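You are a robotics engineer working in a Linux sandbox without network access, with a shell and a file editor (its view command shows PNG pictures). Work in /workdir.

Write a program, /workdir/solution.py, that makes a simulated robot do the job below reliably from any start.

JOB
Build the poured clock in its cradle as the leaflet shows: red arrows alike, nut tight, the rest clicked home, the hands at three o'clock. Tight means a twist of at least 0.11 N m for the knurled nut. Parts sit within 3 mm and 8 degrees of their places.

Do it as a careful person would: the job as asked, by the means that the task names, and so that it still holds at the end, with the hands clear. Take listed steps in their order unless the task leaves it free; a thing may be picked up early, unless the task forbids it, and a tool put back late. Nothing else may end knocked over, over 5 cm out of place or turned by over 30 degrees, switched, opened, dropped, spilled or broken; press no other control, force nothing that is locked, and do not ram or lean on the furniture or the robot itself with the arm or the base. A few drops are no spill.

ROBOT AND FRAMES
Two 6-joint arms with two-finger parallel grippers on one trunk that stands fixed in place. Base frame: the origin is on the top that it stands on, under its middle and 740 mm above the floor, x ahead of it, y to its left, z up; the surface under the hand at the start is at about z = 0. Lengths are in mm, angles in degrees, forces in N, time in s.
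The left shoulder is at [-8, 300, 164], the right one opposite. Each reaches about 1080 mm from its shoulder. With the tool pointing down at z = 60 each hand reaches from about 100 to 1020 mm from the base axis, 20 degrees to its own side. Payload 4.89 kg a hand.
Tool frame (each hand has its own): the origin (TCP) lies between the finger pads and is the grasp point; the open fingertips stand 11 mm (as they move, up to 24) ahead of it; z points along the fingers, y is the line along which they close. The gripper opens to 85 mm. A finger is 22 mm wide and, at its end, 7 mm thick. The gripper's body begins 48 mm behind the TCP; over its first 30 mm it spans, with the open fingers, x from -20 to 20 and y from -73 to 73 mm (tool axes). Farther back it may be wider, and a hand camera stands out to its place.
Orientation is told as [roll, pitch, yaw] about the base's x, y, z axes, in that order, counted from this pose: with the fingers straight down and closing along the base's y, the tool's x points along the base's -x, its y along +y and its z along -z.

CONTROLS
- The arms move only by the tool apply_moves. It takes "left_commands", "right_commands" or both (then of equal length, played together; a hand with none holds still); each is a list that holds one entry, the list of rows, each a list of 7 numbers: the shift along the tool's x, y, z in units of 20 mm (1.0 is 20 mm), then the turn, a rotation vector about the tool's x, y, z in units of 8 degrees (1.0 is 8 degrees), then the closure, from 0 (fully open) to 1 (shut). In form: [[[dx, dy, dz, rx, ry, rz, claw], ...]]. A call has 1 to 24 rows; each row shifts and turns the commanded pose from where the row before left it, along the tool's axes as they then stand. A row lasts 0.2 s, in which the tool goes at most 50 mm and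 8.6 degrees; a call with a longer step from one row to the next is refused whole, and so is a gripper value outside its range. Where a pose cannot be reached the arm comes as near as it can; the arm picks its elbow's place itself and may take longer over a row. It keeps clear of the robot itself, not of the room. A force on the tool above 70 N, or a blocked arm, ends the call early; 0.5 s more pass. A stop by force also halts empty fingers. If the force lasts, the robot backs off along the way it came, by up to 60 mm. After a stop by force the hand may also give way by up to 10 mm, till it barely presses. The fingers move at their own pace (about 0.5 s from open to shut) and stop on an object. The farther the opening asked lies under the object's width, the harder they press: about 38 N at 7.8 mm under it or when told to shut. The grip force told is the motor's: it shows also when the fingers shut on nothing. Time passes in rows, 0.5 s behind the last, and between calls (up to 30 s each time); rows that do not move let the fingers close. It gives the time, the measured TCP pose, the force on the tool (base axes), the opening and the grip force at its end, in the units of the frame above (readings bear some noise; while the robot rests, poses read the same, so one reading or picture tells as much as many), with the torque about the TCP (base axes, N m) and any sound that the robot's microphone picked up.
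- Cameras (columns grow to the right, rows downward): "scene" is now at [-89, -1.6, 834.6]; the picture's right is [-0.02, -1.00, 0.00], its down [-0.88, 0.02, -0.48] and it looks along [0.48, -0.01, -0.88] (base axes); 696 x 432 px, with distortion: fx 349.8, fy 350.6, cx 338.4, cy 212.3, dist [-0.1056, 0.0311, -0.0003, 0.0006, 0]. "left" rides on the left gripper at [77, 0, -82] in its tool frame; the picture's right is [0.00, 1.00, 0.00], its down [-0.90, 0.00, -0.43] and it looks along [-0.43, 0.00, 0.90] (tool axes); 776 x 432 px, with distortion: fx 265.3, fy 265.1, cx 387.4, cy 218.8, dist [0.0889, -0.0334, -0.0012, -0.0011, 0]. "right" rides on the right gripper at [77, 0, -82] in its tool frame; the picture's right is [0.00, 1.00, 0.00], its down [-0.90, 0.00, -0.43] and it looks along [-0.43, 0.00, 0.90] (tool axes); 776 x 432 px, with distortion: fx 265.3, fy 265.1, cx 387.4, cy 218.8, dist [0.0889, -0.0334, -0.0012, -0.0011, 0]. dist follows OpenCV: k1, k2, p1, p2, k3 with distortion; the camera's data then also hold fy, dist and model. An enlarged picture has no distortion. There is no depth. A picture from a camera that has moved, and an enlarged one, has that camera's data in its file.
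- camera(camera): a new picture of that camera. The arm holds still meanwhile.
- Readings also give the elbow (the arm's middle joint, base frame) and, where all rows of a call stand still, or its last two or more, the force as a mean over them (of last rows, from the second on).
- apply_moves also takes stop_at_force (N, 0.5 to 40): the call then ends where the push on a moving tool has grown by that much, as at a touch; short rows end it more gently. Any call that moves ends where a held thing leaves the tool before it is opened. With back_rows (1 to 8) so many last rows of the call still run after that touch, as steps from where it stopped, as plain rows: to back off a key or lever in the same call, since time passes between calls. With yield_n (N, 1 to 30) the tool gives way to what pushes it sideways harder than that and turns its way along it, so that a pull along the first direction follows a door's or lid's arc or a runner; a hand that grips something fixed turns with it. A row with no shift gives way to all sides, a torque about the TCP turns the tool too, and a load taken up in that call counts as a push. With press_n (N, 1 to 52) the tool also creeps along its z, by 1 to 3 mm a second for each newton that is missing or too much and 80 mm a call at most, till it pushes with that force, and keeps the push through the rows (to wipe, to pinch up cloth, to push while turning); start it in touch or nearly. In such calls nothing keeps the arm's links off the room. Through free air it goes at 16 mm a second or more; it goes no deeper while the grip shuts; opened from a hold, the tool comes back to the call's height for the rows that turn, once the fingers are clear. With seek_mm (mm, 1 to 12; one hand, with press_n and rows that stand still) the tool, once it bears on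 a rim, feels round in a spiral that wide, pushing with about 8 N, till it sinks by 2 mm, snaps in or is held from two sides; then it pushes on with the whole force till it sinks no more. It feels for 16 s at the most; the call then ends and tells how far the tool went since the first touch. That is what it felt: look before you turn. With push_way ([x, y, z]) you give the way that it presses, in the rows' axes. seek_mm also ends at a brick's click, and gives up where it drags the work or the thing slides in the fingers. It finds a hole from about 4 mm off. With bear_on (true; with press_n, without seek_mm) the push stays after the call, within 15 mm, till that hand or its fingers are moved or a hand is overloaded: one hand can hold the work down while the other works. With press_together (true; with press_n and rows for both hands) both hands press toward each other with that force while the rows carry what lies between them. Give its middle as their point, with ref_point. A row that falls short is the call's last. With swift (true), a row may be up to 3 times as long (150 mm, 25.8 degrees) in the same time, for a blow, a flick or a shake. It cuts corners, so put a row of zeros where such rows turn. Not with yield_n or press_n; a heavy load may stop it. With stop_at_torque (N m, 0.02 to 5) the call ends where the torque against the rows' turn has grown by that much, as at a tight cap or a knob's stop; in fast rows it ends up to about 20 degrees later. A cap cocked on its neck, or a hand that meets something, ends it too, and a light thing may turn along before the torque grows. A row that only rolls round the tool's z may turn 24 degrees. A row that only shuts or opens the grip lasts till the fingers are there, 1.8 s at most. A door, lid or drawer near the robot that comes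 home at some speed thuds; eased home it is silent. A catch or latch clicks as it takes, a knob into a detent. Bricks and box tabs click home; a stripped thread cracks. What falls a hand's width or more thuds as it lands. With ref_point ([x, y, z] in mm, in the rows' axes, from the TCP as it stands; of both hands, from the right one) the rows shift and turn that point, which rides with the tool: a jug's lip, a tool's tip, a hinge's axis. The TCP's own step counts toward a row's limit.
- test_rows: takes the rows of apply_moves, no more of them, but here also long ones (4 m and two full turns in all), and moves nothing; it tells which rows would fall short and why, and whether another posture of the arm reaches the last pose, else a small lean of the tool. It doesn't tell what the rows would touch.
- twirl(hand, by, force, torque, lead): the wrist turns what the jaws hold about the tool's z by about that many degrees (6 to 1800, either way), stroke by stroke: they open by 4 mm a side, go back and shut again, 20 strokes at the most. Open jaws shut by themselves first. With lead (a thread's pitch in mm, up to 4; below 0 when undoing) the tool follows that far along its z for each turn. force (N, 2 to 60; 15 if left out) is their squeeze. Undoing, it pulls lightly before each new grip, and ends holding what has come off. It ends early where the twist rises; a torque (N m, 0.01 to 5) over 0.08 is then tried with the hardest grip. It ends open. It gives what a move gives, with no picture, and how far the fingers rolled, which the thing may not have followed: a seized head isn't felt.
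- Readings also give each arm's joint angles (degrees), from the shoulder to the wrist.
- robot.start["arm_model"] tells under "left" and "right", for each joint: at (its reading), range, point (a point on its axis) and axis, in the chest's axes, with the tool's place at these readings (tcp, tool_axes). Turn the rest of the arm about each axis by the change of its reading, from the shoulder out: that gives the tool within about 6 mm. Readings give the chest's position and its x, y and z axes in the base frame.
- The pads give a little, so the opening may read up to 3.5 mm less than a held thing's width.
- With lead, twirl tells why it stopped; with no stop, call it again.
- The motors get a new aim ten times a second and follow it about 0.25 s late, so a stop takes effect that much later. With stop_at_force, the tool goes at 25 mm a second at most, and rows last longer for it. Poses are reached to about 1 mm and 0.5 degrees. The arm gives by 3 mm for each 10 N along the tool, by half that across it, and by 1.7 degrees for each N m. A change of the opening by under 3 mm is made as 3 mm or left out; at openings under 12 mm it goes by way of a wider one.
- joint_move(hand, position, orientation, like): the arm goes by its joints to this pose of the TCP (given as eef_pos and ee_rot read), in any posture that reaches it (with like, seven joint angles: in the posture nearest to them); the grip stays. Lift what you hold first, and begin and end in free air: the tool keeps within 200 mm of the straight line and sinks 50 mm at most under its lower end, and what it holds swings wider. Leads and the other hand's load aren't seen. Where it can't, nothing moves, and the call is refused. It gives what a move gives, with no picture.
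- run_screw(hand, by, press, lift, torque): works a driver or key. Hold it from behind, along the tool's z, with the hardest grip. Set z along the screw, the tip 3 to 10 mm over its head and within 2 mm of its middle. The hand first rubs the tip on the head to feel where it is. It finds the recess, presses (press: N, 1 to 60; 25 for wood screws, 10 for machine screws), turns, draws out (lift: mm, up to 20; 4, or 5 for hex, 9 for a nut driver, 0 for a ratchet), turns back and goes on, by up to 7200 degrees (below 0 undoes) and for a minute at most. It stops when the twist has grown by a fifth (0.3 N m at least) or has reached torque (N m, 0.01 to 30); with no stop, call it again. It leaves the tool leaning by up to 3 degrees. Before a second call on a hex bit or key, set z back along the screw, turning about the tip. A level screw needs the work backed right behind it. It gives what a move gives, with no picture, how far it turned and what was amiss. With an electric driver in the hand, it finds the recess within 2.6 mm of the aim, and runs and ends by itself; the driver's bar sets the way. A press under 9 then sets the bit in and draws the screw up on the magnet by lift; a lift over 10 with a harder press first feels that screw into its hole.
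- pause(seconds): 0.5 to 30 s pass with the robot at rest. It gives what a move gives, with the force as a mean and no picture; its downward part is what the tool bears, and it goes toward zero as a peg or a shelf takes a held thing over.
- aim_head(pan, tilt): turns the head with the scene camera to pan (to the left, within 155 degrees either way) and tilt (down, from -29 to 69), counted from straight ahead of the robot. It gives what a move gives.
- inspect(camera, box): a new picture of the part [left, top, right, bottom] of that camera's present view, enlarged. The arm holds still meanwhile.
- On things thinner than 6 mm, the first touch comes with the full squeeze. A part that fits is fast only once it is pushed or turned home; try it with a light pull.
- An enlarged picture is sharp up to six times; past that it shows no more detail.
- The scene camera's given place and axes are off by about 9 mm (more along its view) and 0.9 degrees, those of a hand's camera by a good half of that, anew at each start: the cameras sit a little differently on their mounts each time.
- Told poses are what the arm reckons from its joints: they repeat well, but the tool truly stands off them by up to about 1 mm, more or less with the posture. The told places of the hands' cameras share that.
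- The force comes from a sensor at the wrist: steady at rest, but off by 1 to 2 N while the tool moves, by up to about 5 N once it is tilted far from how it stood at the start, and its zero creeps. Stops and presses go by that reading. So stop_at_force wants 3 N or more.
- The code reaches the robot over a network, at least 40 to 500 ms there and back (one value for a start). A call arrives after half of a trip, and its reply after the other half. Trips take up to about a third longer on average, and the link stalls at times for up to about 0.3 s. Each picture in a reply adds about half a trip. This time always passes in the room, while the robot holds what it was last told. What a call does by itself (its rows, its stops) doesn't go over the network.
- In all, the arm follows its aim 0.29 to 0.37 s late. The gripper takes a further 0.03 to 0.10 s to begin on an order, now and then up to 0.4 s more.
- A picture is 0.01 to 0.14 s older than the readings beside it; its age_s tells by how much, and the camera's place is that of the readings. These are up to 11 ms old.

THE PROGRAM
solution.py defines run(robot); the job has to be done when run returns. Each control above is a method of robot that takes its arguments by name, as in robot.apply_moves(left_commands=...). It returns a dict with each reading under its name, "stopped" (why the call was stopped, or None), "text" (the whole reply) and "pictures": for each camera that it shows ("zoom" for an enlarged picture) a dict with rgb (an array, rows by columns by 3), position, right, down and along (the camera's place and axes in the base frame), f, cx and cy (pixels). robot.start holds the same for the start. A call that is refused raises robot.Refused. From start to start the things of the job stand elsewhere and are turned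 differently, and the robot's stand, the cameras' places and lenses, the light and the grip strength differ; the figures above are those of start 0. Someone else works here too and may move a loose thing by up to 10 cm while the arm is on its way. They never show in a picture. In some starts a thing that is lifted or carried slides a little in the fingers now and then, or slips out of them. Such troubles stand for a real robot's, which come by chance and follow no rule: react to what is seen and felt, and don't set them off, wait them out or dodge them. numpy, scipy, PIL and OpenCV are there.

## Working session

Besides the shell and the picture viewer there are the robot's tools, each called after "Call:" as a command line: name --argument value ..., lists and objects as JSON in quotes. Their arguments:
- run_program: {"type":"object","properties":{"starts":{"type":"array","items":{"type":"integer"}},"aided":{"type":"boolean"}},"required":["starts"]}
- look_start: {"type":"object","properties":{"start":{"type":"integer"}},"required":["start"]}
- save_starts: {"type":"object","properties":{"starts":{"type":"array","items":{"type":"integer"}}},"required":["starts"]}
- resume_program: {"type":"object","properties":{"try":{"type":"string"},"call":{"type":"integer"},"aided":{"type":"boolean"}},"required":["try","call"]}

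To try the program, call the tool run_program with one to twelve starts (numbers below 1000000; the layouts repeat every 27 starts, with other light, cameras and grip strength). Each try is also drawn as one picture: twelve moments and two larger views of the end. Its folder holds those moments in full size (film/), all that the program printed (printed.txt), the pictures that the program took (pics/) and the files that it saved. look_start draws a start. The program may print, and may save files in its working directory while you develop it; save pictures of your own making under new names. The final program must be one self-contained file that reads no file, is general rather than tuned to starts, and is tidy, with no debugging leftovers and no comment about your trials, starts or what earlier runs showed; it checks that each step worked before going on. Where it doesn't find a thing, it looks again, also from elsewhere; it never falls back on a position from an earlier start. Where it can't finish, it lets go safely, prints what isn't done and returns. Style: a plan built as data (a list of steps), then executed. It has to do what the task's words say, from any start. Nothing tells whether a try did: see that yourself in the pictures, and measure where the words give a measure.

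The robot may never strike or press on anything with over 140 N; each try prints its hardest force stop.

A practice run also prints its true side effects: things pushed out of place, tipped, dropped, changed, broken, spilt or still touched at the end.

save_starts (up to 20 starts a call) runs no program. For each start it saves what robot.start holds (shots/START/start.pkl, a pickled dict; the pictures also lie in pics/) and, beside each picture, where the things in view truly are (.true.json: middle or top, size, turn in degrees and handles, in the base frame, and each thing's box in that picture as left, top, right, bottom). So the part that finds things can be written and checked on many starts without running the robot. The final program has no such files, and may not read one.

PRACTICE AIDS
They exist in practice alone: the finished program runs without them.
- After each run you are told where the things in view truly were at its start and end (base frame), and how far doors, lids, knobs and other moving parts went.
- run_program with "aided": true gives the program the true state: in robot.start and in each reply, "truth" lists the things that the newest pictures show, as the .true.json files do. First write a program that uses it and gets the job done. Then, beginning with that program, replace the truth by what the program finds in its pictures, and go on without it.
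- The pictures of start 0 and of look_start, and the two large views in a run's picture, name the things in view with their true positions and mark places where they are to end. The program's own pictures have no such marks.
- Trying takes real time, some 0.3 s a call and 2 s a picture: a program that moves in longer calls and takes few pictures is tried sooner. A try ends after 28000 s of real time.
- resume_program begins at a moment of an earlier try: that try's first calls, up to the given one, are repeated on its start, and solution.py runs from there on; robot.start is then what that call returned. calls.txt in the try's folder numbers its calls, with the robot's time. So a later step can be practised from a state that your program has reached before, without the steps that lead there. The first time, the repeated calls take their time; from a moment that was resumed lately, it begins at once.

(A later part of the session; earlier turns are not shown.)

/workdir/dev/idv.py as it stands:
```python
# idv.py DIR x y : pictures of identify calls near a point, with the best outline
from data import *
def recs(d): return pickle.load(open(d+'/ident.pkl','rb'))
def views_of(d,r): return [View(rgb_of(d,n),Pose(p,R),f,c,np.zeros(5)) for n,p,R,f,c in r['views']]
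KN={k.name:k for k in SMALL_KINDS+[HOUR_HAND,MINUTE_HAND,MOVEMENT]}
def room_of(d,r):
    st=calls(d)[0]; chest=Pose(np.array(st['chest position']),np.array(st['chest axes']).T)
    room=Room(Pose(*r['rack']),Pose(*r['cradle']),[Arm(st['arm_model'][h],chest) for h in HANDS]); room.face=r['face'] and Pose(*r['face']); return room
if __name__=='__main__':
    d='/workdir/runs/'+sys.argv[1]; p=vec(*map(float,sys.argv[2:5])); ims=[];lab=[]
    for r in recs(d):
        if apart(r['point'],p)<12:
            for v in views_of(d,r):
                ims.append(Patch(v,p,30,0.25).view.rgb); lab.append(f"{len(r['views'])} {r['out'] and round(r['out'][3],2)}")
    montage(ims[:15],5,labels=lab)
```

```bash
cd /workdir && cat src/32_fit.py src/33_outline.py src/34_find.py src/35_spot.py; cat tmp/t.py
```

```text
# ---------------------------------------------------------------- measuring in pictures

def shades(rgb):
    """Logarithmic brightness, so that contrast does not depend on the light."""
    return np.log(np.asarray(rgb, np.float32) + 6.0)


def light(rgb):
    """Brightness in proportion to the light, in which blur leaves an edge where it is."""
    return (np.asarray(rgb, np.float32) / 255) ** 2


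def tones_of(rgb):
    """Brightness, yellowness and redness, weighted so that a step in each tells about as much."""
    red, green, blue = np.moveaxis(np.log(cv2.GaussianBlur(np.asarray(rgb, np.float32), (0, 0), 0.9) + 25), -1, 0)
    return np.stack([0.3 * (green + blue), 1.5 * (red - blue), 1.5 * (red - green)], -1)


def disc_mean(image, radius, hole=0.0):
    reach = np.arange(-np.ceil(radius), np.ceil(radius) + 1)
    distance = np.hypot(*np.meshgrid(reach, reach))
    kernel = np.clip(radius + 0.5 - distance, 0, 1) * (np.clip(distance - hole + 0.5, 0, 1) if hole else 1)
    return cv2.filter2D(image, -1, (kernel / kernel.sum()).astype(np.float32), borderType=cv2.BORDER_REPLICATE)


def round_edges(plan, image, radius):
    """For each place, how much of a circle round it gets brighter outwards (1 all of it, -1 the reverse)."""
    image = cv2.GaussianBlur(image, (0, 0), 0.8)
    slopes = np.gradient(image / plan.step)
    length = np.hypot(*slopes) + 0.04
    reach = np.arange(-np.ceil(radius / plan.step) - 2, np.ceil(radius / plan.step) + 3)
    offsets = np.meshgrid(reach, reach, indexing="ij")
    distance = np.hypot(*offsets) + 1e-6
    ring = np.clip(1.2 - np.abs(distance - radius / plan.step), 0, 1)
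    return plan.seen * sum(cv2.filter2D(slope / length, -1, (ring * offset / distance / ring.sum()).astype(np.float32))
                           for slope, offset in zip(slopes, offsets))


def match_pattern(plan, response, pattern, yaws):
    """The pose at which a pattern of points gathers most of a response, and the mean that it gathers."""
    best = (-np.inf, None)
    for yaw in yaws:
        total = np.zeros_like(response)
        for dx, dy, _ in pattern @ turn(UP, yaw).T / plan.step:
            total += cv2.warpAffine(response, np.float32([[1, 0, -dy], [0, 1, -dx]]), response.shape[::-1])
        peak = np.unravel_index(total.argmax(), total.shape)
        if total[peak] > best[0]:
            best = (total[peak], Pose(plan.point(*peak), plan.frame.R @ turn(UP, yaw)))
    return best[1], best[0] / len(pattern)


def fit_circle(view, frame, radius, sign, reach, tone=lambda rgb: light(rgb).mean(-1)):
    """Centre and radius of a circular edge in a frame's plane, and the share of it that shows.

    The tone rises outwards where sign is 1 and falls where it is -1.
    """
    rays = circle(1.0, 48) @ frame.R.T
    centre, share = frame.p, 0.0
    for span in (reach, reach / 2):
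        steps = np.linspace(radius - span, radius + span, 41)
        points = centre + rays[:, None] * steps[:, None]
        slope = sign * np.diff(cv2.GaussianBlur(tone(view.sample(points)), (0, 0), 1.5, sigmaY=0.6), axis=1)
        peak = slope.max(1, keepdims=True)
        weight = np.clip(slope - 0.6 * peak, 0, None) * (np.abs(np.arange(40) - slope.argmax(1)[:, None]) < 7) + 1e-9
        found = weight @ (steps[1:] + steps[:-1]) / 2 / weight.sum(1)
        good = view.shows(points).all(1) & (peak[:, 0] > max(0.2 * np.median(peak), 0))
        if good.sum() < 12:
            return centre, radius, 0.0
        terms = np.column_stack([rays @ frame.R[:, :2], np.ones(48)])[good]
        fit = least_squares(lambda x: terms @ x - found[good], vec(0, 0, radius), loss="cauchy", f_scale=reach / 12)
        centre, radius, share = centre + frame.R[:, :2] @ fit.x[:2], fit.x[2], np.sum(np.abs(fit.fun) < reach / 6) / 48
    return centre, radius, share


def peak_near(plan, response, point, reach):
    near = np.linalg.norm(plan.points - point, axis=-1) < reach
    return plan.points[np.unravel_index(np.where(near, response, -np.inf).argmax(), response.shape)]


class Patch:
    """The part of a picture round a point, redrawn at a set scale (mm a pixel), with the edges in it."""

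    def __init__(self, view, point, reach, scale):
        along = unit(point - view.camera.p)
        right = unit(np.cross(view.camera.R[:, 1], along))
        axes = np.stack([right, np.cross(along, right), along], 1)
        half = int(reach / scale)
        x, y = np.meshgrid(*[np.arange(-half, half + 1) * scale] * 2)
        points = Pose(point, axes).to_base(np.stack([x, y, 0 * x], -1))
        focal = norm(point - view.camera.p) / scale
        self.view = View(view.sample(points), Pose(view.camera.p, axes), vec(focal, focal), vec(half, half), np.zeros(5))
        self.scale, self.seen = scale, view.shows(points)
        tones = tones_of(self.view.rgb)
        dy, dx = np.gradient(tones, axis=(0, 1))
        self.tensor = np.stack([dx * dx, dx * dy, dy * dy], -1).sum(2) * self.seen[..., None]
        self.floor = 0.012 + 2.5 * np.sqrt(np.median(self.tensor[..., 0] + self.tensor[..., 2]))
        self.gold = float(np.mean(tones[np.hypot(x, y) < 10, 1] > 0.85))
        self.figure = self.unlike_ground(tones, np.hypot(x, y) / reach)

    @staticmethod
    def unlike_ground(tones, radius):
        """From 0 to 1: how much each pixel differs from the colours round the patch's rim, shade apart."""
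        ground = tones[radius > 0.85]
        change = tones[:, :, None] - ground[::len(ground) // 80]
        change[..., 0] = np.maximum(change[..., 0], 0) + np.maximum(-change[..., 0] - 0.4, 0)
        distance = np.sqrt(np.partition(np.einsum("...i,...i", change, change), 3, axis=-1)[..., 3])
        return np.clip(distance / max(0.8 * np.percentile(distance[radius < 0.6], 85), 0.08), 0, 1).astype(np.float32)

    @staticmethod
    def at(image, pixels):
        pixels = pixels.astype(np.float32)
        return cv2.remap(image, pixels[..., 0], pixels[..., 1], cv2.INTER_LINEAR)

    def edge(self, pixels, normals):
        """How strong an edge runs across the normals at these pixels."""
        xx, xy, yy = np.moveaxis(self.at(self.tensor, pixels), -1, 0)
        x, y = normals[:, 0, None], normals[:, 1, None]
        across = np.maximum(xx * x * x + 2 * xy * x * y + yy * y * y, 0)
        return np.maximum(np.sqrt(across) - 1.2 * np.sqrt(np.maximum(xx + yy - across, 0)), 0)

    def contrast(self, pixels, normals):
        """From -1 to 1: whether the figure lies inside these pixels and the ground outside."""
        step = normals[:, None] * (0.35 / self.scale + 1.5)
        return self.at(self.figure, pixels - step) - self.at(self.figure, pixels + step)

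    def support(self, pixels, normals, outer):
        """Up to 1: how well the picture bears out an edge at these pixels."""
        edge = self.edge(pixels, normals)
        edge = edge / (edge + self.floor)
        return np.where(outer[:, None], 0.6 * edge + 0.4 * self.contrast(pixels, normals), edge)


def outline(kind, pose, view, spacing):
    """The edges that a camera sees of a part: points in its frame, normals in the picture, which are its outline."""
    hulls, points, normals = [], [], []
    for piece in kind.pieces:
        pixels = view.project(pose.to_base(piece)).astype(np.float32)
        order = cv2.convexHull(pixels, returnPoints=False)[:, 0]
        corners, sides = pixels[order], np.roll(pixels[order], -1, 0) - pixels[order]
        lengths = np.linalg.norm(sides, axis=1) + 1e-6
        outward = sides[:, ::-1] * [1, -1] / lengths[:, None]
        ends = np.cumsum(lengths)
        at = np.arange(spacing / 2, ends[-1], spacing)
        side = np.searchsorted(ends, at)
        share = ((ends[side] - at) / lengths[side])[:, None]
        hulls.append((outward, (outward * corners).sum(1)))
        points.append(piece[order][side] * share + piece[np.roll(order, -1)][side] * (1 - share))
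        normals.append(outward[side])
    for i in range(len(points)):
        pixels = view.project(pose.to_base(points[i]))
        bare = np.ones(len(pixels), bool)
        for outward, limit in hulls[:i] + hulls[i + 1:]:
            bare &= (pixels @ outward.T - limit).max(1) > 0.8
        points[i], normals[i] = points[i][bare], normals[i][bare]
    outer = sum(map(len, points))
    for radius, z, facing in kind.rims:
        if facing * unit(pose.to_local(view.camera.p))[2] > 0.35:
            size = radius * view.focal[0] / norm(pose.p - view.camera.p)
            ring = circle(radius, max(8, int(4 * size / spacing))) + z * UP
            pixels = view.project(pose.to_base(ring))
            sides = np.roll(pixels, -1, 0) - np.roll(pixels, 1, 0)
            points.append(ring)
            normals.append(sides[:, ::-1] * [1, -1] / np.linalg.norm(sides, axis=1, keepdims=True))
    return np.concatenate(points), np.concatenate(normals), np.arange(sum(map(len, points))) < outer


def resting(kind, tilt, yaw, spot):
    """The pose of a part that is tilted towards yaw and has its middle over a spot of a surface."""
    axes = turn(UP, yaw) @ turn(heading(90), tilt)
    middle = axes @ kind.middle
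    return Pose(spot - at_height(middle, (kind.points @ axes.T)[:, 2].min()), axes)


def yaws_of(kind, tilt):
    if tilt % 180:
        return range(0, 360, 15)
    return range(0, 360 // kind.symmetry, 4) if kind.symmetry else [0]


def slide_to_fit(kind, pose, patch, reach):
    """Slides a part over its surface to where its outline fits a patch best; gives the fit and the pose."""
    points, normals, outer = outline(kind, pose, patch.view, 4.0)
    steps = np.arange(-int(reach / patch.scale), int(reach / patch.scale) + 1, 1.5)
    shifts = np.stack(np.meshgrid(steps, steps), -1).reshape(-1, 2)
    scores = patch.support(patch.view.project(pose.to_base(points))[:, None] + shifts, normals, outer).mean(0)
    middle, camera = pose.to_base(kind.middle), patch.view.camera
    aside = camera.R[:, :2] @ shifts[scores.argmax()] * camera.to_local(middle)[2] / patch.view.focal[0]
    return scores.max(), pose.shifted(patch.view.on_level(middle + aside, middle[2]) - middle)


def refine(kind, pose, patches, slack):
    """Draws a part's outline onto the edges of the patches; slack tells how far (mm, degrees) the pose may be off."""
    middle = pose.to_base(kind.middle)

    def moved(x):
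        return pose.turned(Rotation.from_rotvec(x[3:], degrees=True).as_matrix(), middle).shifted(x[:3])

    x = np.zeros(6)
    for reach in (5.0, 3.5, 2.5):
        terms, steps = [], np.arange(-reach, reach + 0.1, 0.5)
        for patch in patches:
            points, normals, outer = outline(kind, moved(x), patch.view, 3.0)
            pixels = patch.view.project(moved(x).to_base(points))
            across = pixels[:, None] + normals[:, None] * steps[:, None]
            strength = patch.edge(across, normals)
            strength[outer] *= np.clip(patch.contrast(across, normals)[outer], 0, 1) + 0.1
            weight = (strength * np.exp(-0.5 * (steps / reach) ** 2)) ** 6 + 1e-30
            best = strength.max(1)
            terms.append((patch.view, points, normals, pixels + normals * (weight @ steps / weight.sum(1))[:, None],
                          best / (best + patch.floor)))

        def misfit(x):
            now = moved(x)
            edges = np.concatenate([((view.project(now.to_base(points)) - goals) * normals).sum(1) * trust
                                    for view, points, normals, goals, trust in terms])
            return np.concatenate([np.sign(edges) * np.sqrt(0.3 * np.log1p((edges / 0.7) ** 2)), x / slack])

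        x = least_squares(misfit, x, max_nfev=6, x_scale=[1, 1, 1, 5, 5, 5]).x
    return fit_of(kind, moved(x), patches), moved(x)


def fit_of(kind, pose, patches):
    scores = []
    for patch in patches:
        points, normals, outer = outline(kind, pose, patch.view, 3.0)
        pixels = patch.view.project(pose.to_base(points))[:, None] + normals[:, None] * vec(-0.7, 0, 0.7)[:, None]
        scores.append(patch.support(pixels, normals, outer).max(1).mean())
    return float(np.mean(scores))


# ---------------------------------------------------------------- finding the fixtures

def rack_in(view, around, half, step):
    """Rough pose of the rack's top from its grid of holes, and the places where the holes show."""
    plan = Plan(view, around, half, step)
    response = round_edges(plan, shades(plan.rgb).mean(-1), RACK_HOLE_RADIUS)
    rack, score = match_pattern(plan, cv2.dilate(response, np.ones((5, 5))), RACK_HOLES, range(-20, 21, 2))
    if score < 0.55:
        return None, []
    return rack, [peak_near(plan, response, hole, 7) for hole in rack.to_base(RACK_HOLES)]


def rack_sighting(view, rack):
    """The rack's holes that a picture shows clearly: their places on the rack and in the picture."""
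    found, holes = rack_in(view, rack, (85, 105), 0.7)
    if found is None:
        return None
    fits = [fit_circle(view, Pose(hole, found.R), RACK_HOLE_RADIUS, 1, 1.6) for hole in holes]
    clear = [i for i, (_, radius, share) in enumerate(fits) if share > 0.7 and abs(radius - RACK_HOLE_RADIUS) < 0.6]
    if len(clear) < 7:
        return None
    return RACK_HOLES[clear], view.project(np.array([fits[i][0] for i in clear]))


def adjust_mounts(sightings, rack):
    """Solves for how the hand cameras truly sit, and for the rack's pose, from sightings of its holes."""
    def mounts(x):
        return {h: Pose(m[:3], Rotation.from_rotvec(m[3:], degrees=True).as_matrix())
                for h, m in zip(HANDS, x[:12].reshape(2, 6))}

    def misfit(x):
        placed, mount, slack = flat_pose(x[12:15], x[15]), mounts(x), x[16:].reshape(-1, 3)
        errors = [x[:12] / np.tile([4, 4, 7, 0.45, 0.45, 0.45], 2), [(x[14] - RACK_TOP) / 0.5], x[16:] / 0.3]
        for (hand, view, holes, pixels), shift in zip(sightings, slack):
            errors.append((view.mounted(mount[hand]).project(placed.to_base(holes) + shift) - pixels).ravel() / 0.25)
        return np.concatenate(errors)

    fit = least_squares(misfit, np.r_[np.zeros(12), rack.p, rack.yaw, np.zeros(3 * len(sightings))], loss="soft_l1")
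    if np.median(np.abs(fit.fun)) > 1.5:
        raise Trouble("the views of the rack do not agree")
    return mounts(fit.x), flat_pose(fit.x[12:15], fit.x[15])


def redness(rgb):
    tone = shades(rgb)
    return tone[..., 0] - np.maximum(tone[..., 1], tone[..., 2])


def ring_tone(rgb):
    return shades(rgb)[..., 0]


def face_in(view, around, half, step=1.0):
    """Rough pose of the face's top from its ring of sockets, up to a twelfth of a turn."""
    plan = Plan(view, around, half, step)
    tone = ring_tone(plan.rgb)
    response = np.minimum(-round_edges(plan, tone, RING_RADIUS), round_edges(plan, tone, SOCKET_RADIUS) + 0.3)
    face, score = match_pattern(plan, cv2.dilate(np.clip(response, 0, 1), np.ones((3, 3))), SOCKETS, np.arange(-15, 15, 1.5))
    return face if score > 0.25 else None


def ring_near(view, around):
    """The centre of the white ring round a socket that lies within a few mm of a frame's origin, or None."""
    plan = Plan(view, around, 14, 0.5)
    start = peak_near(plan, -round_edges(plan, ring_tone(plan.rgb), RING_RADIUS), around.p, 6)
    centre, radius, share = fit_circle(view, Pose(start, around.R), RING_RADIUS, -1, 1.3, lambda rgb: light(rgb)[..., 0])
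    return centre if share > 0.6 and abs(radius - RING_RADIUS) < 0.5 else None


def face_from_rings(views, face):
    """Refines the face's pose on the white rings that the pictures show; tells how many it used."""
    rings = [(view, socket, ring_near(view, Pose(face.to_base(socket), face.R))) for view, socket in product(views, SOCKETS)]
    seen = [(view, socket, view.project(centre)) for view, socket, centre in rings if centre is not None]
    if len(seen) < 3:
        return face, 0

    def moved(x):
        return Pose(face.p + x[:3], Rotation.from_rotvec(x[3:], degrees=True).as_matrix() @ face.R)

    def misfit(x):
        pose = moved(x)
        slack = vec(50, 50, 0.4, 0.2, 0.2, 50)
        return np.concatenate([x / slack] + [(view.project(pose.to_base(socket)) - pixel) / 0.5 for view, socket, pixel in seen])

    fit = least_squares(misfit, np.zeros(6), loss="soft_l1")
    return moved(fit.x), len(seen)


def by_arrow(view, face):
    """The face's pose turned so that its x runs along the red arrow, or None if the arrow does not show."""
    inside = vec([50, 0, 0], [54, 0, 0], [58, 0, 0], [62, 0, 0], [50, 4, 0], [50, -4, 0], [54, 3, 0], [54, -3, 0])
    poses = [Pose(face.p, face.R @ turn(UP, angle)) for angle in range(0, 360, 30)]
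    points = np.array([pose.to_base(inside) for pose in poses])
    red = np.median(redness(view.sample(points)) * view.shows(points), axis=1)
    order = np.argsort(-red)
    return poses[order[0]] if red[order[0]] > 0.1 and red[order[0]] > red[order[1]] + 0.1 else None


def blueness(rgb):
    tone = shades(rgb)
    return tone[..., 2] - tone[..., 0]


def cradle_in(view, around, half, step=3.0):
    """Rough centre of the cradle: a bluish plate with a pale nest in it and the pale table round it."""
    plan = Plan(view, around, half, step)
    tone = blueness(plan.rgb)
    response = disc_mean(tone, 98 / step, 60 / step) - np.maximum(disc_mean(tone, 24 / step), disc_mean(tone, 125 / step, 110 / step))
    return plan.points[np.unravel_index(response.argmax(), response.shape)] if response.max() > 0.15 else None


def cradle_from(view, around):
    """The cradle's pose from the rim of its plate and its red arrow, or None."""
    centre = cradle_in(view, flat_pose(around, 0), 170)
    if centre is None:
        return None
    for reach in (24, 4):
        centre, radius, share = fit_circle(view, flat_pose(centre, 0), PLATE_RADIUS, -1, reach, blueness)
    plan = Plan(view, flat_pose(centre, 0), 105, 0.5)
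    red = cv2.GaussianBlur(redness(plan.rgb), (0, 0), 1) * (np.abs(np.linalg.norm(plan.points - centre, axis=-1) - 86) < 16)
    arrow = plan.points[red > 0.65 * red.max()]
    if share < 0.55 or abs(radius - PLATE_RADIUS) > 1.5 or len(arrow) < 400 or arrow.std(0).max() > 9:
        return None
    return flat_pose(at_height(centre, 0), bearing(arrow.mean(0) - centre))


def leaflet_in(view, around):
    """The middle of the leaflet's foot, where the table's yellow ends along a line, or None."""
    plan = Plan(view, around, (70, 320), 2.0)
    tone = cv2.GaussianBlur(blueness(plan.rgb), (0, 0), 1)
    step = np.clip((np.roll(tone, -2, 0) - np.roll(tone, 2, 0)) / 0.2, 0, 1) * plan.seen
    step[:2] = step[-2:] = 0
    ahead = np.maximum.accumulate(np.roll(tone, 4, 0) - np.median(tone[:10]) > 0.15, 0) & (np.arange(len(tone)) > 4)[:, None]
    foot, score = match_pattern(plan, np.float32(step * ~np.roll(ahead, 0, 0)), np.outer(np.linspace(-1, 1, 85), heading(90)) * LEAFLET_HALF, range(-8, 9))
    return foot if score > 0.6 else None


# ---------------------------------------------------------------- finding the loose parts

LEAST_FIT = {SMALL: 0.42, HOUR_HAND: 0.38, MINUTE_HAND: 0.38, MOVEMENT: 0.42, WASHER: 0.66}


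def covered(plan, view, solids, margin):
    """Where solids stand in front of a plan's plane."""
    mask = np.zeros(plan.seen.shape, np.uint8)
    for solid in solids:
        corners = solid.corners
        corners[:, 2] = np.minimum(corners[:, 2], view.camera.p[2] - 20)
        pixels = plan.pixel(view.on_level(corners, plan.frame.p[2]))[:, ::-1]
        cv2.fillConvexPoly(mask, cv2.convexHull(pixels.round().astype(np.int32)), 1)
    return cv2.distanceTransform(1 - mask, cv2.DIST_L2, 3) <= margin / plan.step


def standing_out(tones):
    """From 0 to 1: how much each place differs from nearly all of a ring round it, as a part does and an edge does not."""
    distances = []
    for dx, dy, _ in circle(15, 24):
        shifted = cv2.warpAffine(tones, np.float32([[1, 0, dx], [0, 1, dy]]), tones.shape[1::-1], borderMode=cv2.BORDER_REPLICATE)
        distances.append(((tones - shifted) ** 2).sum(-1))
    return cv2.medianBlur(np.minimum(np.sqrt(np.partition(distances, 4, axis=0)[4]), 0.3), 5) / 0.3


@dataclass
class Blob:
    """Something that may be a part: where its line of sight passes, what it could be, and along which way it lies."""

    point: np.ndarray
    kinds: list
    yaws: list = None


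class Sweep:
    """A picture of the table searched for places that have the size and the colour of a part."""

    def __init__(self, view, centre, walls, stands):
        self.view = view
        self.plan = Plan(view, flat_pose(at_height(centre, centre[2] + 8), 0), 260, 1.2)
        self.free = (cv2.erode(self.plan.seen.astype(np.uint8), np.ones((7, 7))) > 0) & ~covered(self.plan, view, walls, 2)
        self.tones = tones_of(self.plan.rgb)
        bare = self.free & ~covered(self.plan, view, stands, 5)
        bright, yellow, red = np.moveaxis(self.tones - np.median(self.tones[bare if bare.any() else self.plan.seen], 0), -1, 0)
        self.black = np.float32((bright < -0.18) & (yellow < -0.3))
        pale = (yellow > -0.9) & (bright > -0.5) & ((yellow < -0.18) & (red < -0.02) | (bright > 0.12))
        self.unusual = standing_out(self.tones) * (pale | (yellow > 0.3))

    def peak(self, response, least):
        cell = np.unravel_index(response.argmax(), response.shape)
        return cell if response[cell] > least else None

    def misses(self, thing):
        """Whether a part's place is in plain sight and empty."""
        spot = self.view.on_level(thing.middle, self.plan.frame.p[2])
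        near = np.linalg.norm(self.plan.points - spot, axis=-1) < min(thing.kind.reach, 20)
        signs = self.black if thing.kind is MOVEMENT else self.unusual
        return apart(spot, self.plan.frame.p) < 200 and self.free[near].all() and signs[near].mean() < 0.15

    def hide(self, solids):
        self.free &= ~covered(self.plan, self.view, solids, 3)

    def blobs(self):
        """Yields, for one place after the other, the blobs that it could belong to."""
        boxes = disc_mean(self.black * self.free, 22, 6) - disc_mean(self.black, 50, 42)
        while (cell := self.peak(boxes, 0.5)) is not None:
            yield [Blob(self.plan.points[cell], [MOVEMENT])]
            boxes *= self.away_from(cell) > 60
        untried = np.ones(self.free.shape, bool)
        while (cell := self.peak(untried * self.strength(), 0.5)) is not None:
            yield self.long_blob(cell) + [Blob(self.plan.points[cell], SMALL_KINDS)]
            untried &= self.away_from(cell) > 14

    def away_from(self, cell):
        return np.linalg.norm(self.plan.points - self.plan.points[cell], axis=-1)

    def strength(self):
        unusual = np.float32(self.unusual * self.free)
        return disc_mean(unusual, 4.5) + 0.1 * disc_mean(unusual, 8)

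    def long_blob(self, cell):
        """The pale stretch that a place belongs to, if it is as long and as narrow as a hand of the clock."""
        near = self.away_from(cell) < 7
        alike = np.linalg.norm(self.tones - np.percentile(self.tones[near], (80, 30, 30), axis=0).diagonal(), axis=-1) < 0.25
        labels = cv2.connectedComponents(alike.astype(np.uint8))[1]
        points = self.plan.points[labels == np.bincount(labels[near], alike[near]).argmax()]
        axes = np.linalg.eigh(np.cov(points.T, bias=True))[1].T
        along = points @ axes[2]
        if not 50 < np.ptp(along) < 105 or np.ptp(points @ axes[1]) > 26:
            return []
        yaws = bearing(axes[2]) + np.add.outer((0, 180), np.arange(-6, 7, 3)).ravel()
        return [Blob(points[[along.argmin(), along.argmax()]].mean(0), [HOUR_HAND, MINUTE_HAND], yaws)]


def supported(room, kind, pose, view):
    """The poses along a part's line of sight in which it rests on a floor."""
    middle, points = pose.to_base(kind.middle), pose.to_base(kind.points)
    foot, poses = points[:, 2].min(), []
    for floor in room.floors:
        shift = view.on_level(middle, middle[2] + floor.top - foot) - middle
        low = points[points[:, 2] < foot + 1] + shift
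        low = np.concatenate([low, (low + low.mean(0)) / 2, [low.mean(0)]])
        if floor.distance(low).min() < 1.5 and clearance(room.floors, points + shift).min() > -3:
            if not any(abs(other.p[2] - pose.p[2] - shift[2]) < 0.1 for other in poses):
                poses.append(pose.shifted(shift))
    return poses


def identify(room, views, blob):
    """The part that fits a blob best in pictures from one or more places; None if no part fits well."""
    spot = views[0].on_level(blob.point, room.level(blob.point) + 6) - 6 * UP
    reach = max(kind.reach for kind in blob.kinds) + 11
    scale = max(1.0, reach / 36)
    rough = [Patch(view, spot + 6 * UP, reach + 4 * i, 0.5 * scale) for i, view in enumerate(views)]
    gold = max(patch.gold for patch in rough)
    guesses = []
    for kind in blob.kinds:
        if kind.colour == "gold" and gold < 0.04 or kind.colour == "silver" and gold > 0.25:
            continue
        for tilt in kind.tilts:
            yaws = yaws_of(kind, tilt) if blob.yaws is None else blob.yaws
            fits = [slide_to_fit(kind, resting(kind, tilt, yaw, spot), rough[0], 8 * scale ** 2) for yaw in yaws]
            for _, pose in sorted(fits, key=lambda fit: -fit[0])[:3]:
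                guesses += [(fit_of(kind, on, rough) - unlikeliness(kind, tilt), kind, tilt, on)
                            for on in supported(room, kind, pose, views[0])]
    guesses = sorted(guesses, key=lambda guess: -guess[0])[:6]
    things = []
    for _, kind, tilt, pose in guesses:
        fine = [Patch(view, pose.to_base(kind.middle), reach - 3, 0.28 * scale) for view in views]
        fit, pose = refine(kind, pose, fine, slack_of(kind, tilt, len(views)))
        thing = Thing(kind, pose, fit - unlikeliness(kind, tilt) / len(views), len(views) > 1)
        if abs(thing.tilt - tilt) < 20 and any(in_plain_sight(room, thing, view) and right_length(thing, view) for view in views):
            things.append(thing)
    best = max(things, key=lambda thing: thing.fit, default=None)
    return best if best and best.fit > LEAST_FIT.get(best.kind, 0.62) else None


def in_plain_sight(room, thing, view):
    """Whether a picture shows all of a part, and not the red arrow or a stand's edge that looks like a washer."""
    edge_on = thing.kind is WASHER and unit(thing.pose.to_local(view.camera.p))[2] < 0.5
    arrow = redness(view.sample(thing.middle[None, None])).max() > 0.7
    return view.shows(thing.pose.to_base(thing.kind.points)).all() and not (edge_on or arrow or room.hidden(view.camera.p, thing.middle[None]))


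def right_length(thing, view):
    """Whether a blade ends where it should: only that of the minute hand goes on to 65 mm from the hub."""
    if thing.kind not in (HOUR_HAND, MINUTE_HAND):
        return True
    line = thing.pose.to_base(np.outer(np.arange(30, 65), heading(0)) + 2 * UP)
    tones = tones_of(view.sample(line[None]))[0]
    return view.shows(line).all() and (norm(tones[:10].mean(0) - tones[-10:].mean(0)) < 0.2) == (thing.kind is MINUTE_HAND)


def unlikeliness(kind, tilt):
    """What is taken off the fit of an attitude in which a part seldom comes to rest."""
    return 0.0 if tilt == kind.tilts[0] or kind is WASHER else 0.07 if tilt % 90 else 0.04


def slack_of(kind, tilt, views):
    leaning = 8 if tilt % 90 else 4 if kind.symmetry == 1 and views > 1 else 1
    return vec(5, 5, 0.3 if leaning == 1 else 1, leaning, leaning, 30)


import sys; sys.path.insert(0,'/workdir/dev')
from idv import *
def leaflet_in(view, around):
    plan = Plan(view, around, (70, 320), 2.0)
    tone = cv2.GaussianBlur(blueness(plan.rgb), (0, 0), 1)
    paper = np.clip((tone - np.median(tone[:10][plan.seen[:10]])) / 0.2, 0, 1) * plan.seen
    step = np.zeros_like(paper)
    step[8:-2] = paper[10:] - (paper[6:-4] + paper[:-10]) / 2
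    foot, score = match_pattern(plan, step, np.outer(np.linspace(-LEAFLET_HALF, LEAFLET_HALF, 85), heading(90)), range(-8, 9))
    return foot,score,step
ims=[];lab=[]
for s in (28,30,31,34,40,45,48,52):
    d=f'/workdir/runs/027_start{s}'; room=room_of(d,recs(d)[0]); C=calls(d)[1]
    best=[]
    for n,name,kw,o in C[:140]:
        if name=='inspect' and kw['camera']!='scene' and kw['box'][2]-kw['box'][0]>500:
            p=dict(o['pictures']['zoom']); p['rgb']=np.zeros((2,2,3)); v=View.of(p)
            if v.camera.p[2]>290 and v.camera.p[0]>room.cradle.p[0]-40: p['rgb']=rgb_of(d,n); best.append(View.of(p))
    v=min(best,key=lambda v:abs(v.camera.p[1]-room.cradle.p[1]+40))
    f,sc,st=leaflet_in(v,flat_pose(room.cradle.to_base(vec(190,-25,0)),0))
    im=v.rgb.copy(); draw(im,v.project(f.to_base([vec(0,-210,0),vec(0,210,0),vec(30,210,41),vec(30,-210,41)])))
    ims.append(im); lab.append(f'{s} {room.cradle.to_local(f.p).round()} {f.yaw:.0f} {sc:.2f}')
montage(ims,3,(420,234),labels=lab)
```

```bash
cd /workdir && cat src/40_rig.py src/45_scout.py
```

```text
# ---------------------------------------------------------------- moving and looking

class Rig:
    """The robot's controls in terms of base-frame poses."""

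    def __init__(self, robot):
        self.robot = robot
        self.state = dict(robot.start)
        chest = Pose(np.array(self.state["chest position"]), np.array(self.state["chest axes"]).T)
        self.arms = {h: Arm(self.state["arm_model"][h], chest) for h in HANDS}
        self.aim = {h: self.pose(h) for h in HANDS}
        self.claw = {h: 1 - min(self.gap(h), FULL_GAP) / FULL_GAP for h in HANDS}
        self.lens = {name: View.of(picture) for name, picture in self.state["pictures"].items()}
        self.mount = {h: Pose(self.pose(h).to_local(self.lens[h].camera.p), self.pose(h).R.T @ self.lens[h].camera.R)
                      for h in HANDS}
        self.parked = {h: Pose(vec(330, SIDE[h] * 600, 360), tool_down(0)) for h in HANDS}
        self.tall = []
        self.clicks = 0
        self.correction = {name: Pose(np.zeros(3), np.eye(3)) for name in self.lens}

    def pose(self, hand):
        angles = Rotation.from_euler("xyz", self.state[hand + "_ee_rot"], degrees=True)
        return Pose(np.array(self.state[hand + "_eef_pos"], float), angles.as_matrix() @ tool_down(0))

    def gap(self, hand):
        return self.state[hand + "_finger_gap"]

    def force(self, hand):
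        return np.array(self.state.get(hand + "_mean force", self.state[hand + "_force"]), float)

    def call(self, control, **arguments):
        reply = getattr(self.robot, control)(**arguments)
        if "time_s" in reply:
            self.state = reply
        self.clicks += len(re.findall("snap|click", str(reply.get("heard"))))
        return reply

    def row(self, hand, start, end):
        shift, spin = start.to_local(end.p) / 20, turn_between(start.R, end.R) / 8
        return [float(x) for x in (*shift, *spin, self.claw[hand])]

    def play(self, paths, rest=0, **options):
        """Runs one row to each pose of the paths; tells why it ended early, or None."""
        count = max(len(path) for path in paths.values()) + rest
        paths = {h: [self.aim[h]] + path + [(path or [self.aim[h]])[-1]] * (count - len(path)) for h, path in paths.items()}
        for first in range(0, count, 24):
            last = min(first + 24, count)
            rows = {h + "_commands": [[self.row(h, *path[i:i + 2]) for i in range(first, last)]]
                    for h, path in paths.items()}
            stopped = self.call("apply_moves", **rows, **options)["stopped"]
            row = re.search(r"row (\d+).*on the row's line", stopped or "")
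            for hand, path in paths.items():
                now, self.aim[hand] = self.pose(hand), path[last]
                if row:
                    self.aim[hand] = nearest_on(path[first:first + int(row[1]) + 1], now)
                elif stopped or "press_n" in options:
                    self.aim[hand] = now
                elif norm(now.p - path[last].p) > 16 or norm(turn_between(now.R, path[last].R)) > 5:
                    self.aim[hand], stopped = now, "fell short"
            if "left the tool" in (stopped or ""):
                raise Lost("a part slipped out of the fingers")
            if stopped:
                return stopped
        return None

    @staticmethod
    def line(start, end, step=45.0, spin=8.0):
        change = turn_between(start.R, end.R)
        count = int(max(1, np.ceil(norm(end.p - start.p) / step), np.ceil(norm(change) / spin)))
        return [between(start, end, t) for t in np.arange(1, count + 1) / count]

    def move(self, hand, pose, step=45.0, rest=0, **options):
        return self.play({hand: self.line(self.aim[hand], pose, step)}, rest, **options)

    def move_both(self, goals, step, rest=0, **options):
        """Takes both hands in step along straight lines."""
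        shares = np.linspace(0, 1, max(len(self.line(self.aim[h], goals[h], step)) for h in HANDS) + 1)[1:]
        return self.play({h: [between(self.aim[h], goals[h], share) for share in shares] for h in HANDS}, rest, **options)

    def settle(self, hand, pose):
        """Brings a hand in free air to a pose, making up for any drift of the commanded pose."""
        for _ in range(2):
            now = self.pose(hand)
            if norm(now.p - pose.p) < 0.8 and norm(turn_between(now.R, pose.R)) < 0.45:
                return
            if norm(self.aim[hand].p - pose.p) < 0.01 and norm(turn_between(self.aim[hand].R, pose.R)) < 0.01:
                self.aim[hand] = between(self.aim[hand], now, 0.75)
            self.move(hand, pose, rest=2)

    def touch(self, hand, pose, force=4.0, step=3.0):
        """Goes gently to a pose or until something is in the way; tells how far short of it the hand is."""
        self.move(hand, pose, step, stop_at_force=force)
        if norm(self.pose(hand).p - self.aim[hand].p) > 2:
            self.aim[hand] = self.pose(hand)
        return norm(self.aim[hand].p - pose.p)

    def press(self, hand, force, rows=8, **options):
        """Pushes straight down with a force."""
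        down = [float(x) for x in -self.aim[hand].R[2]]
        return self.play({hand: [self.aim[hand]] * rows}, press_n=force, push_way=down, **options)

    def withdraw(self, hand, shift):
        """Moves off whatever the hand bears on, and learns where the commanded pose has got to."""
        self.move(hand, self.aim[hand].shifted(shift), step=20, rest=2)
        self.aim[hand] = self.pose(hand)

    def reaches(self, hand, pose, solids):
        """Whether an arm can take a pose with its links clear of the other, parked arm and of some solids."""
        arm, other = self.arms[hand], OTHER[hand]
        if not arm.can_take(pose):
            return False
        points, radii = arm.balls(pose)
        outer = arm.links[:, 0] > 2
        whole = np.r_[points, pose.to_base(hand_outline())], np.r_[radii, np.zeros(len(hand_outline()))]
        return ((clearance(solids, points[outer]) - radii[outer]).min() > 12
                and gap_between(*whole, *self.arms[other].balls(self.parked[other])) > 58)

    def can_follow(self, paths):
        """Whether the joints allow the paths and the robot stays clear of itself on them."""
        rows = {}
        for hand, path in paths.items():
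            arm, path = self.arms[hand], [self.aim[hand]] + path
            angles = [arm.solve(pose) for pose in path]
            if any(q is None for q in angles) or np.abs(np.diff(angles, axis=0)).max() > 45:
                return False
            if min(arm.room(pose) for pose in path[1:]) < min(1.5, arm.room(path[0])):
                return False
            if clearance(self.tall, np.array([pose.to_base(hand_skin(40, 12)) for pose in path[1:]])).min() < 4:
                return False
            path = [path[i] for i in np.unique(np.linspace(0, len(path) - 1, 25).round().astype(int))]
            rows[hand + "_commands"] = [[self.row(hand, a, b) for a, b in zip(path, path[1:])]]
        try:
            return "short" not in self.call("test_rows", **rows)["text"]
        except self.robot.Refused:
            return False

    def route(self, hand, goal, then=(), height=TRAVEL_HEIGHT):
        """A path over everything on the table to a pose, from which the poses in then can follow."""
        start = self.aim[hand]
        (lean0, yaw0), (lean1, yaw1) = lean_and_yaw(start.R), lean_and_yaw(goal.R)
        if apart(start.p, goal.p) < 12 and norm(turn_between(start.R, goal.R)) < 12:
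            height = 0.0
        height += 2.5 * max(norm(lean0) - 45, norm(lean1) - 45, 0)
        first, last = (at_height(p, max(p[2], height)) for p in (start.p, goal.p))
        onward = [p for a, b in zip([goal, *then], then) for p in self.line(a, b)]
        middle = (first + last) / 2
        detours = [middle, vec(330, middle[1], middle[2]), vec(280, SIDE[hand] * 130, middle[2] + 40),
                   vec(380, middle[1] * 0.6, middle[2] + 90)]
        for via, swing in product(detours, sorted(wrap(yaw1 - yaw0) + vec(-360, 0, 360), key=abs)[:2]):
            length = norm(via - first) + norm(last - via)
            count = int(np.ceil(max(length / 42, (abs(swing) + norm(lean1 - lean0)) / 8, 1)))
            knot = norm(via - first) / max(length, 1e-6)
            path = self.line(start, Pose(first, start.R)) if norm(first - start.p) > 1 else []
            for t in np.arange(1, count + 1) / count:
                p = [np.interp(t, [0, knot, 1], column) for column in np.array([first, via, last]).T]
                lean = Rotation.from_rotvec(lean0 + (lean1 - lean0) * t, degrees=True).as_matrix()
                path.append(Pose(np.array(p), lean @ tool_down(yaw0 + swing * t)))
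            path += self.line(path[-1], goal) if norm(last - goal.p) > 1 else []
            if self.can_follow({hand: path + onward}):
                return path
        return None

    def travel(self, hand, goal, rest=0, height=TRAVEL_HEIGHT):
        path = self.route(hand, goal, height=height)
        if path is None:
            raise Trouble(f"the {hand} hand has no way to {goal.p.round()}")
        self.follow(hand, path, rest)

    def follow(self, hand, path, rest=0):
        stopped = self.play({hand: path}, rest)
        if stopped:
            raise Trouble(f"the {hand} hand was held up: {stopped}")

    def park(self, hand):
        goal = self.parked[hand]
        if norm(self.aim[hand].p - goal.p) < 20:
            return
        if path := self.route(hand, goal):
            return self.follow(hand, path)
        self.move(hand, Pose(at_height(self.aim[hand].p, 330), self.aim[hand].R))
        self.call("joint_move", hand=hand, position=list(map(float, goal.p)), orientation=[0, 0, 0],
                  like=list(map(float, np.insert(self.arms[hand].solve(goal), 2, 0))))
        self.aim[hand] = self.pose(hand)

    def by_nearness(self, point):
        """The hands, the one that suits a point best first."""
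        return sorted(HANDS, key=lambda hand: apart(point, self.arms[hand].base) + 0.15 * apart(point, self.aim[hand].p))

    def twirl(self, hand, angle, torque, lead):
        """Turns what is between the jaws stroke by stroke; tells whether it got as tight as asked."""
        reply = self.call("twirl", hand=hand, by=angle, force=15, torque=torque, lead=lead)
        self.aim[hand] = self.pose(hand)
        self.set_gap(hand, self.gap(hand))
        return "rose to the torque" in (reply["stopped"] or "")

    def set_gap(self, hand, gap):
        self.claw[hand] = float(np.clip(1 - gap / FULL_GAP, 0, 1))

    def grip(self, hand, gap):
        self.set_gap(hand, gap)
        self.play({hand: [self.aim[hand]]})
        return self.gap(hand)

    def camera_at(self, hand, pose):
        mount = self.mount[hand]
        return replace(self.lens[hand], camera=Pose(pose.to_base(mount.p), pose.R @ mount.R))

    def look(self, camera, point=None, zoom=1.0):
        """A picture of that camera, enlarged round a point."""
        lens = self.lens[camera]
        if camera in HANDS:
            lens = self.camera_at(camera, self.pose(camera)).mounted(self.correction[camera])
        size = vec(*lens.rgb.shape[1::-1])
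        half = size / zoom / 2
        middle = size / 2 if point is None else np.clip(lens.project(point), half, size - half)
        reply = self.call("inspect", camera=camera, box=[float(x) for x in (*(middle - half), *(middle + half))])
        return View.of(reply["pictures"]["zoom"]).mounted(self.correction[camera])


# ---------------------------------------------------------------- looking for things

class Scout:
    """Takes the hand cameras round the table and keeps the model of the room up to date."""

    HIGH = [vec(10, 0, 245)]
    OVER_CLOCK = [vec(45, 0, 170)]
    CLOSE = [vec(25, -50, 100), vec(25, 50, 100)]

    def __init__(self, rig):
        self.rig = rig
        self.room = None
        self.rounds = 0
        self.side = 0.0
        self.leads = []
        self.nothing_at = []

    def overview(self, tilt):
        """A picture of the table from the head, with the arms out of its way."""
        rig = self.rig
        for hand in HANDS:
            rig.park(hand)
        rig.call("aim_head", pan=0, tilt=tilt)
        rig.lens["scene"] = View.of(rig.call("camera", camera="scene")["pictures"]["scene"])
        return rig.look("scene", vec(330, 0, 0), 1.7)

    def find_fixtures(self):
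        """Finds rack and cradle, and on the way how the hand cameras truly sit."""
        for tilt in (64, 58, 69):
            view = self.overview(tilt)
            rack = rack_in(view, flat_pose(vec(300, -100, RACK_TOP), 0), (220, 380), 1.4)[0]
            if rack is not None:
                break
        else:
            raise Trouble("the rack does not show")
        centre = cradle_in(view, flat_pose(at_height(rack.to_base(vec(30, 230, 0)), PLATE_TOP), 0), 90)
        rig, sightings = self.rig, []
        rig.tall = Room(rack, flat_pose(at_height(centre, 0), rack.yaw), []).tall
        for hand in HANDS:
            rig.park(OTHER[hand])
            sightings += self.sight_rack(hand, rack)
        mounts, rack = adjust_mounts(sightings, rack)
        rig.correction.update(mounts)
        self.room = Room(rack, flat_pose(at_height(centre, 0), rack.yaw), rig.arms.values())
        cradles = []
        for yaw in (90, -90, 0, 180):
            hand, _ = self.stand_over(at_height(centre, 50), self.OVER_CLOCK, yaw)
            cradles += filter(None, [cradle_from(rig.look(hand, centre, 1.2), centre)])
            if len(cradles) == 2:
                self.room = Room(rack, between(*cradles, 0.5), rig.arms.values())
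                rig.tall = self.room.tall
                return
        raise Trouble("the cradle does not show clearly")

    def sight_rack(self, hand, rack):
        sightings = []
        for yaw, pitch, height in ((90, 0, 135), (0, 0, 110), (0, 20, 140), (-90, 0, 135), (-180, 0, 110),
                                   (-45, 0, 120), (45, 20, 150), (135, -20, 120), (-135, 20, 150)):
            pose = holding(vec(45, 0, height), rack.p, tool_axes(yaw * SIDE[hand], pitch))
            path = len(sightings) < 5 and self.rig.arms[hand].can_take(pose) and self.rig.route(hand, pose)
            if path:
                self.rig.follow(hand, path, rest=2)
                view = self.rig.look(hand, rack.p, 1.7)
                holes = rack_sighting(view, rack)
                sightings += [(hand, view, *holes)] if holes else []
        if len(sightings) < 3:
            raise Trouble(f"the {hand} camera does not see the rack's holes")
        return sightings

    def stand_over(self, point, offsets, yaw=0.0, hands=None, pitches=(0, 20, 40)):
        """Brings a hand to the first of some poses that have a point at these offsets and in plain sight."""
        rig, room = self.rig, self.room
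        choices = sorted(product(range(len(pitches)), range(-180, 180, 30)), key=lambda c: 70 * c[0] + abs(c[1]))
        for strict, hand in product((True, False), hands or rig.by_nearness(point)):
            tries = 0
            for index, swing in choices:
                poses = [holding(offset, point, tool_axes(yaw + swing, pitches[index])) for offset in offsets]
                if tries < 6 and all(self.suits(hand, pose, point if strict else None) for pose in poses):
                    rig.park(OTHER[hand])
                    path, tries = rig.route(hand, poses[0], poses[1:]), tries + 1
                    if path:
                        rig.follow(hand, path, rest=2)
                        return hand, poses
        raise Trouble(f"no camera gets a view of {point.round()}")

    def suits(self, hand, pose, point):
        if not self.rig.arms[hand].can_take(pose):
            return False
        gap = round(self.rig.gap(hand))
        if clearance(self.room.walls + [self.room.table], pose.to_base(hand_skin(gap, 10))).min() < 15:
            return False
        view = self.rig.camera_at(hand, pose)
        return point is None or not any(self.room.hides(view, point + aside) for aside in circle(7, 4))

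    def find_face(self):
        """Measures the face where it was last seen, else wherever it is near the cradle."""
        room = self.room
        places = [room.face.p] if room.face else []
        places += [room.cradle.to_base(vec(x, y, FACE_TOP)) for x, y in ((20, 260), (-120, 330), (60, 420), (0, 0), (-120, -150), (60, -250))]
        for place, yaw in product(places, (0, -60)):
            known = room.face is not None and place is room.face.p
            hand, _ = self.stand_over(place, self.OVER_CLOCK, yaw)
            view = self.rig.look(hand, place, 1.3 if known else 1.0)
            rough = face_in(view, flat_pose(place, 0), 130 if known else 240, 1.0 if known else 1.3)
            if rough is None:
                continue
            if apart(rough.p, place) > 25 or not known:
                hand, _ = self.stand_over(rough.p, self.OVER_CLOCK, yaw)
                view = self.rig.look(hand, rough.p, 1.3)
            face, rings = face_from_rings([view], rough)
            if rings >= 6 and (face := by_arrow(view, face)):
                room.face = face
                return face
        raise Trouble("the face is nowhere to be seen")

    def find_socket(self, hand, point):
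        """Where a socket is now, as the face can turn a little with the movement in its nest."""
        ring = ring_near(self.rig.look(hand, point, 3.0), flat_pose(point, 0))
        return point if ring is None else ring

    def scan(self, hand, centre, zoom):
        """Brings the list of loose parts up to date for what a hand's camera sees from where it is."""
        rig, room = self.rig, self.room
        own = [Solid.box(rig.pose(hand), *spans) for spans in fingers(rig.gap(hand))]
        sweep = Sweep(rig.look(hand, centre, zoom), at_height(centre, 0), room.walls + own, room.stands)
        room.things = [thing for thing in room.things if not sweep.misses(thing)]
        for thing in room.things:
            sweep.hide(thing.solids)
        for blobs in sweep.blobs():
            point = blobs[0].point
            if not room.within(point):
                continue
            size = 2 * max(kind.reach for kind in blobs[0].kinds) + 45
            view = rig.look(hand, point, np.clip(1.63 * norm(point - sweep.view.camera.p) / size, 1, 6))
            for blob in blobs:
                if thing := identify(room, [view], blob):
                    room.add(thing)
                    sweep.hide(thing.solids)
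                    break

    def survey_spots(self):
        """Places to look at, one round over the table; each round looks from another side and between the last."""
        cradle, odd = self.room.cradle.p, self.rounds % 2
        rows = [(cradle[0] + 90 - 60 * odd, (130, -110, -380)), (cradle[0] - 120 - 60 * odd, (-380, -110, 130))]
        spots = [vec(x, cradle[1] + y + (130 * odd if y > 0 else -60 * odd), 0) for x, ys in rows for y in ys]
        return spots + [vec(50 - 50 * odd, 170, 0), vec(50 - 50 * odd, -170, 0)]

    def survey(self, done=lambda: False):
        """Goes once round the table, or until what is wanted has turned up."""
        yaw, spots = (0, 100, -100, 180)[self.rounds % 4], self.survey_spots()
        self.rounds += not done()
        for spot in sorted(spots, key=lambda spot: self.rig.by_nearness(spot)[0]):
            if done():
                return
            try:
                hand, _ = self.stand_over(spot, self.HIGH, yaw)
            except Trouble:
                continue
            self.scan(hand, spot, 1.4)

    def look_round(self, point, yaws):
        """Scans a place from several sides."""
        for yaw in yaws:
            with suppress(Trouble):
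                hand, _ = self.stand_over(at_height(point, 50), self.OVER_CLOCK, yaw)
                self.scan(hand, point, 1.2)

    def examine(self, thing):
        """Looks closely from two sides at a part and at what lies round it; None if it is not there."""
        rig, room, middle = self.rig, self.room, thing.middle
        long = thing.kind not in SMALL_KINDS
        side = self.side + 110 * self.letdowns(thing)
        hand, poses = self.stand_over(middle, [offset + long * 30 * UP for offset in self.CLOSE], side)
        zoom = 2.2 if long else 4.0
        views = [rig.look(hand, middle, zoom)]
        rig.move(hand, poses[1], rest=2)
        views.append(rig.look(hand, middle, zoom))
        room.forget(thing)
        kinds = [MOVEMENT] if thing.kind is MOVEMENT else [HOUR_HAND, MINUTE_HAND] if long else SMALL_KINDS
        found = identify(room, views[::-1], Blob(middle, kinds, thing.pose.yaw + np.arange(-8, 9, 4) if long else None))
        if found:
            room.add(found)
        else:
            self.nothing_at.append(middle)
        self.scan(hand, middle, 1.2)
        return found and room.add(found)

    def letdowns(self, thing):
        """How often a close look has found nothing where a part now seems to be."""
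        return sum(norm(point - thing.middle) < 10 for point in self.nothing_at)

    def still_there(self, hand, thing):
        """Whether a hand's camera sees a part where it was measured."""
        kind, view = thing.kind, self.rig.look(hand, thing.middle, 4.0 if thing.kind in SMALL_KINDS else 2.0)
        patch = Patch(view, thing.middle, kind.reach + 8, 0.28 * max(1.0, kind.reach / 25))
        fit, pose = refine(kind, thing.pose, [patch], vec(2, 2, 0.3, 1, 1, 10))
        return fit > 0.7 * thing.fit and norm(pose.to_base(kind.middle) - thing.middle) < 2

    def each(self, wanted):
        """Yields the wanted ones of the parts that are known, one after the other and freshly measured."""
        done = []
        for _ in range(16):
            things = [thing for thing in self.room.things if wanted(thing) and thing not in done and self.letdowns(thing) < 3]
            if not things:
                return
            done.append(min(things, key=lambda thing: (self.letdowns(thing), thing.sure, -thing.fit)))
            try:
                done.append(self.examine(done[-1]))
            except Trouble:
                continue
            if done[-1] and wanted(done[-1]):
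                yield done[-1]

    def search(self, kind):
        """Looks for a part of a kind: where one was lost, among those that may have been mistaken, then all round."""
        def known():
            return any(thing.kind is kind and not self.letdowns(thing) for thing in self.room.things)

        while self.leads and not known():
            self.look_round(self.leads.pop(), (self.side, self.side + 150))
        if not known():
            list(self.each(lambda thing: not thing.sure and thing.kind.colour == kind.colour and not known()))
        self.survey(known)
```

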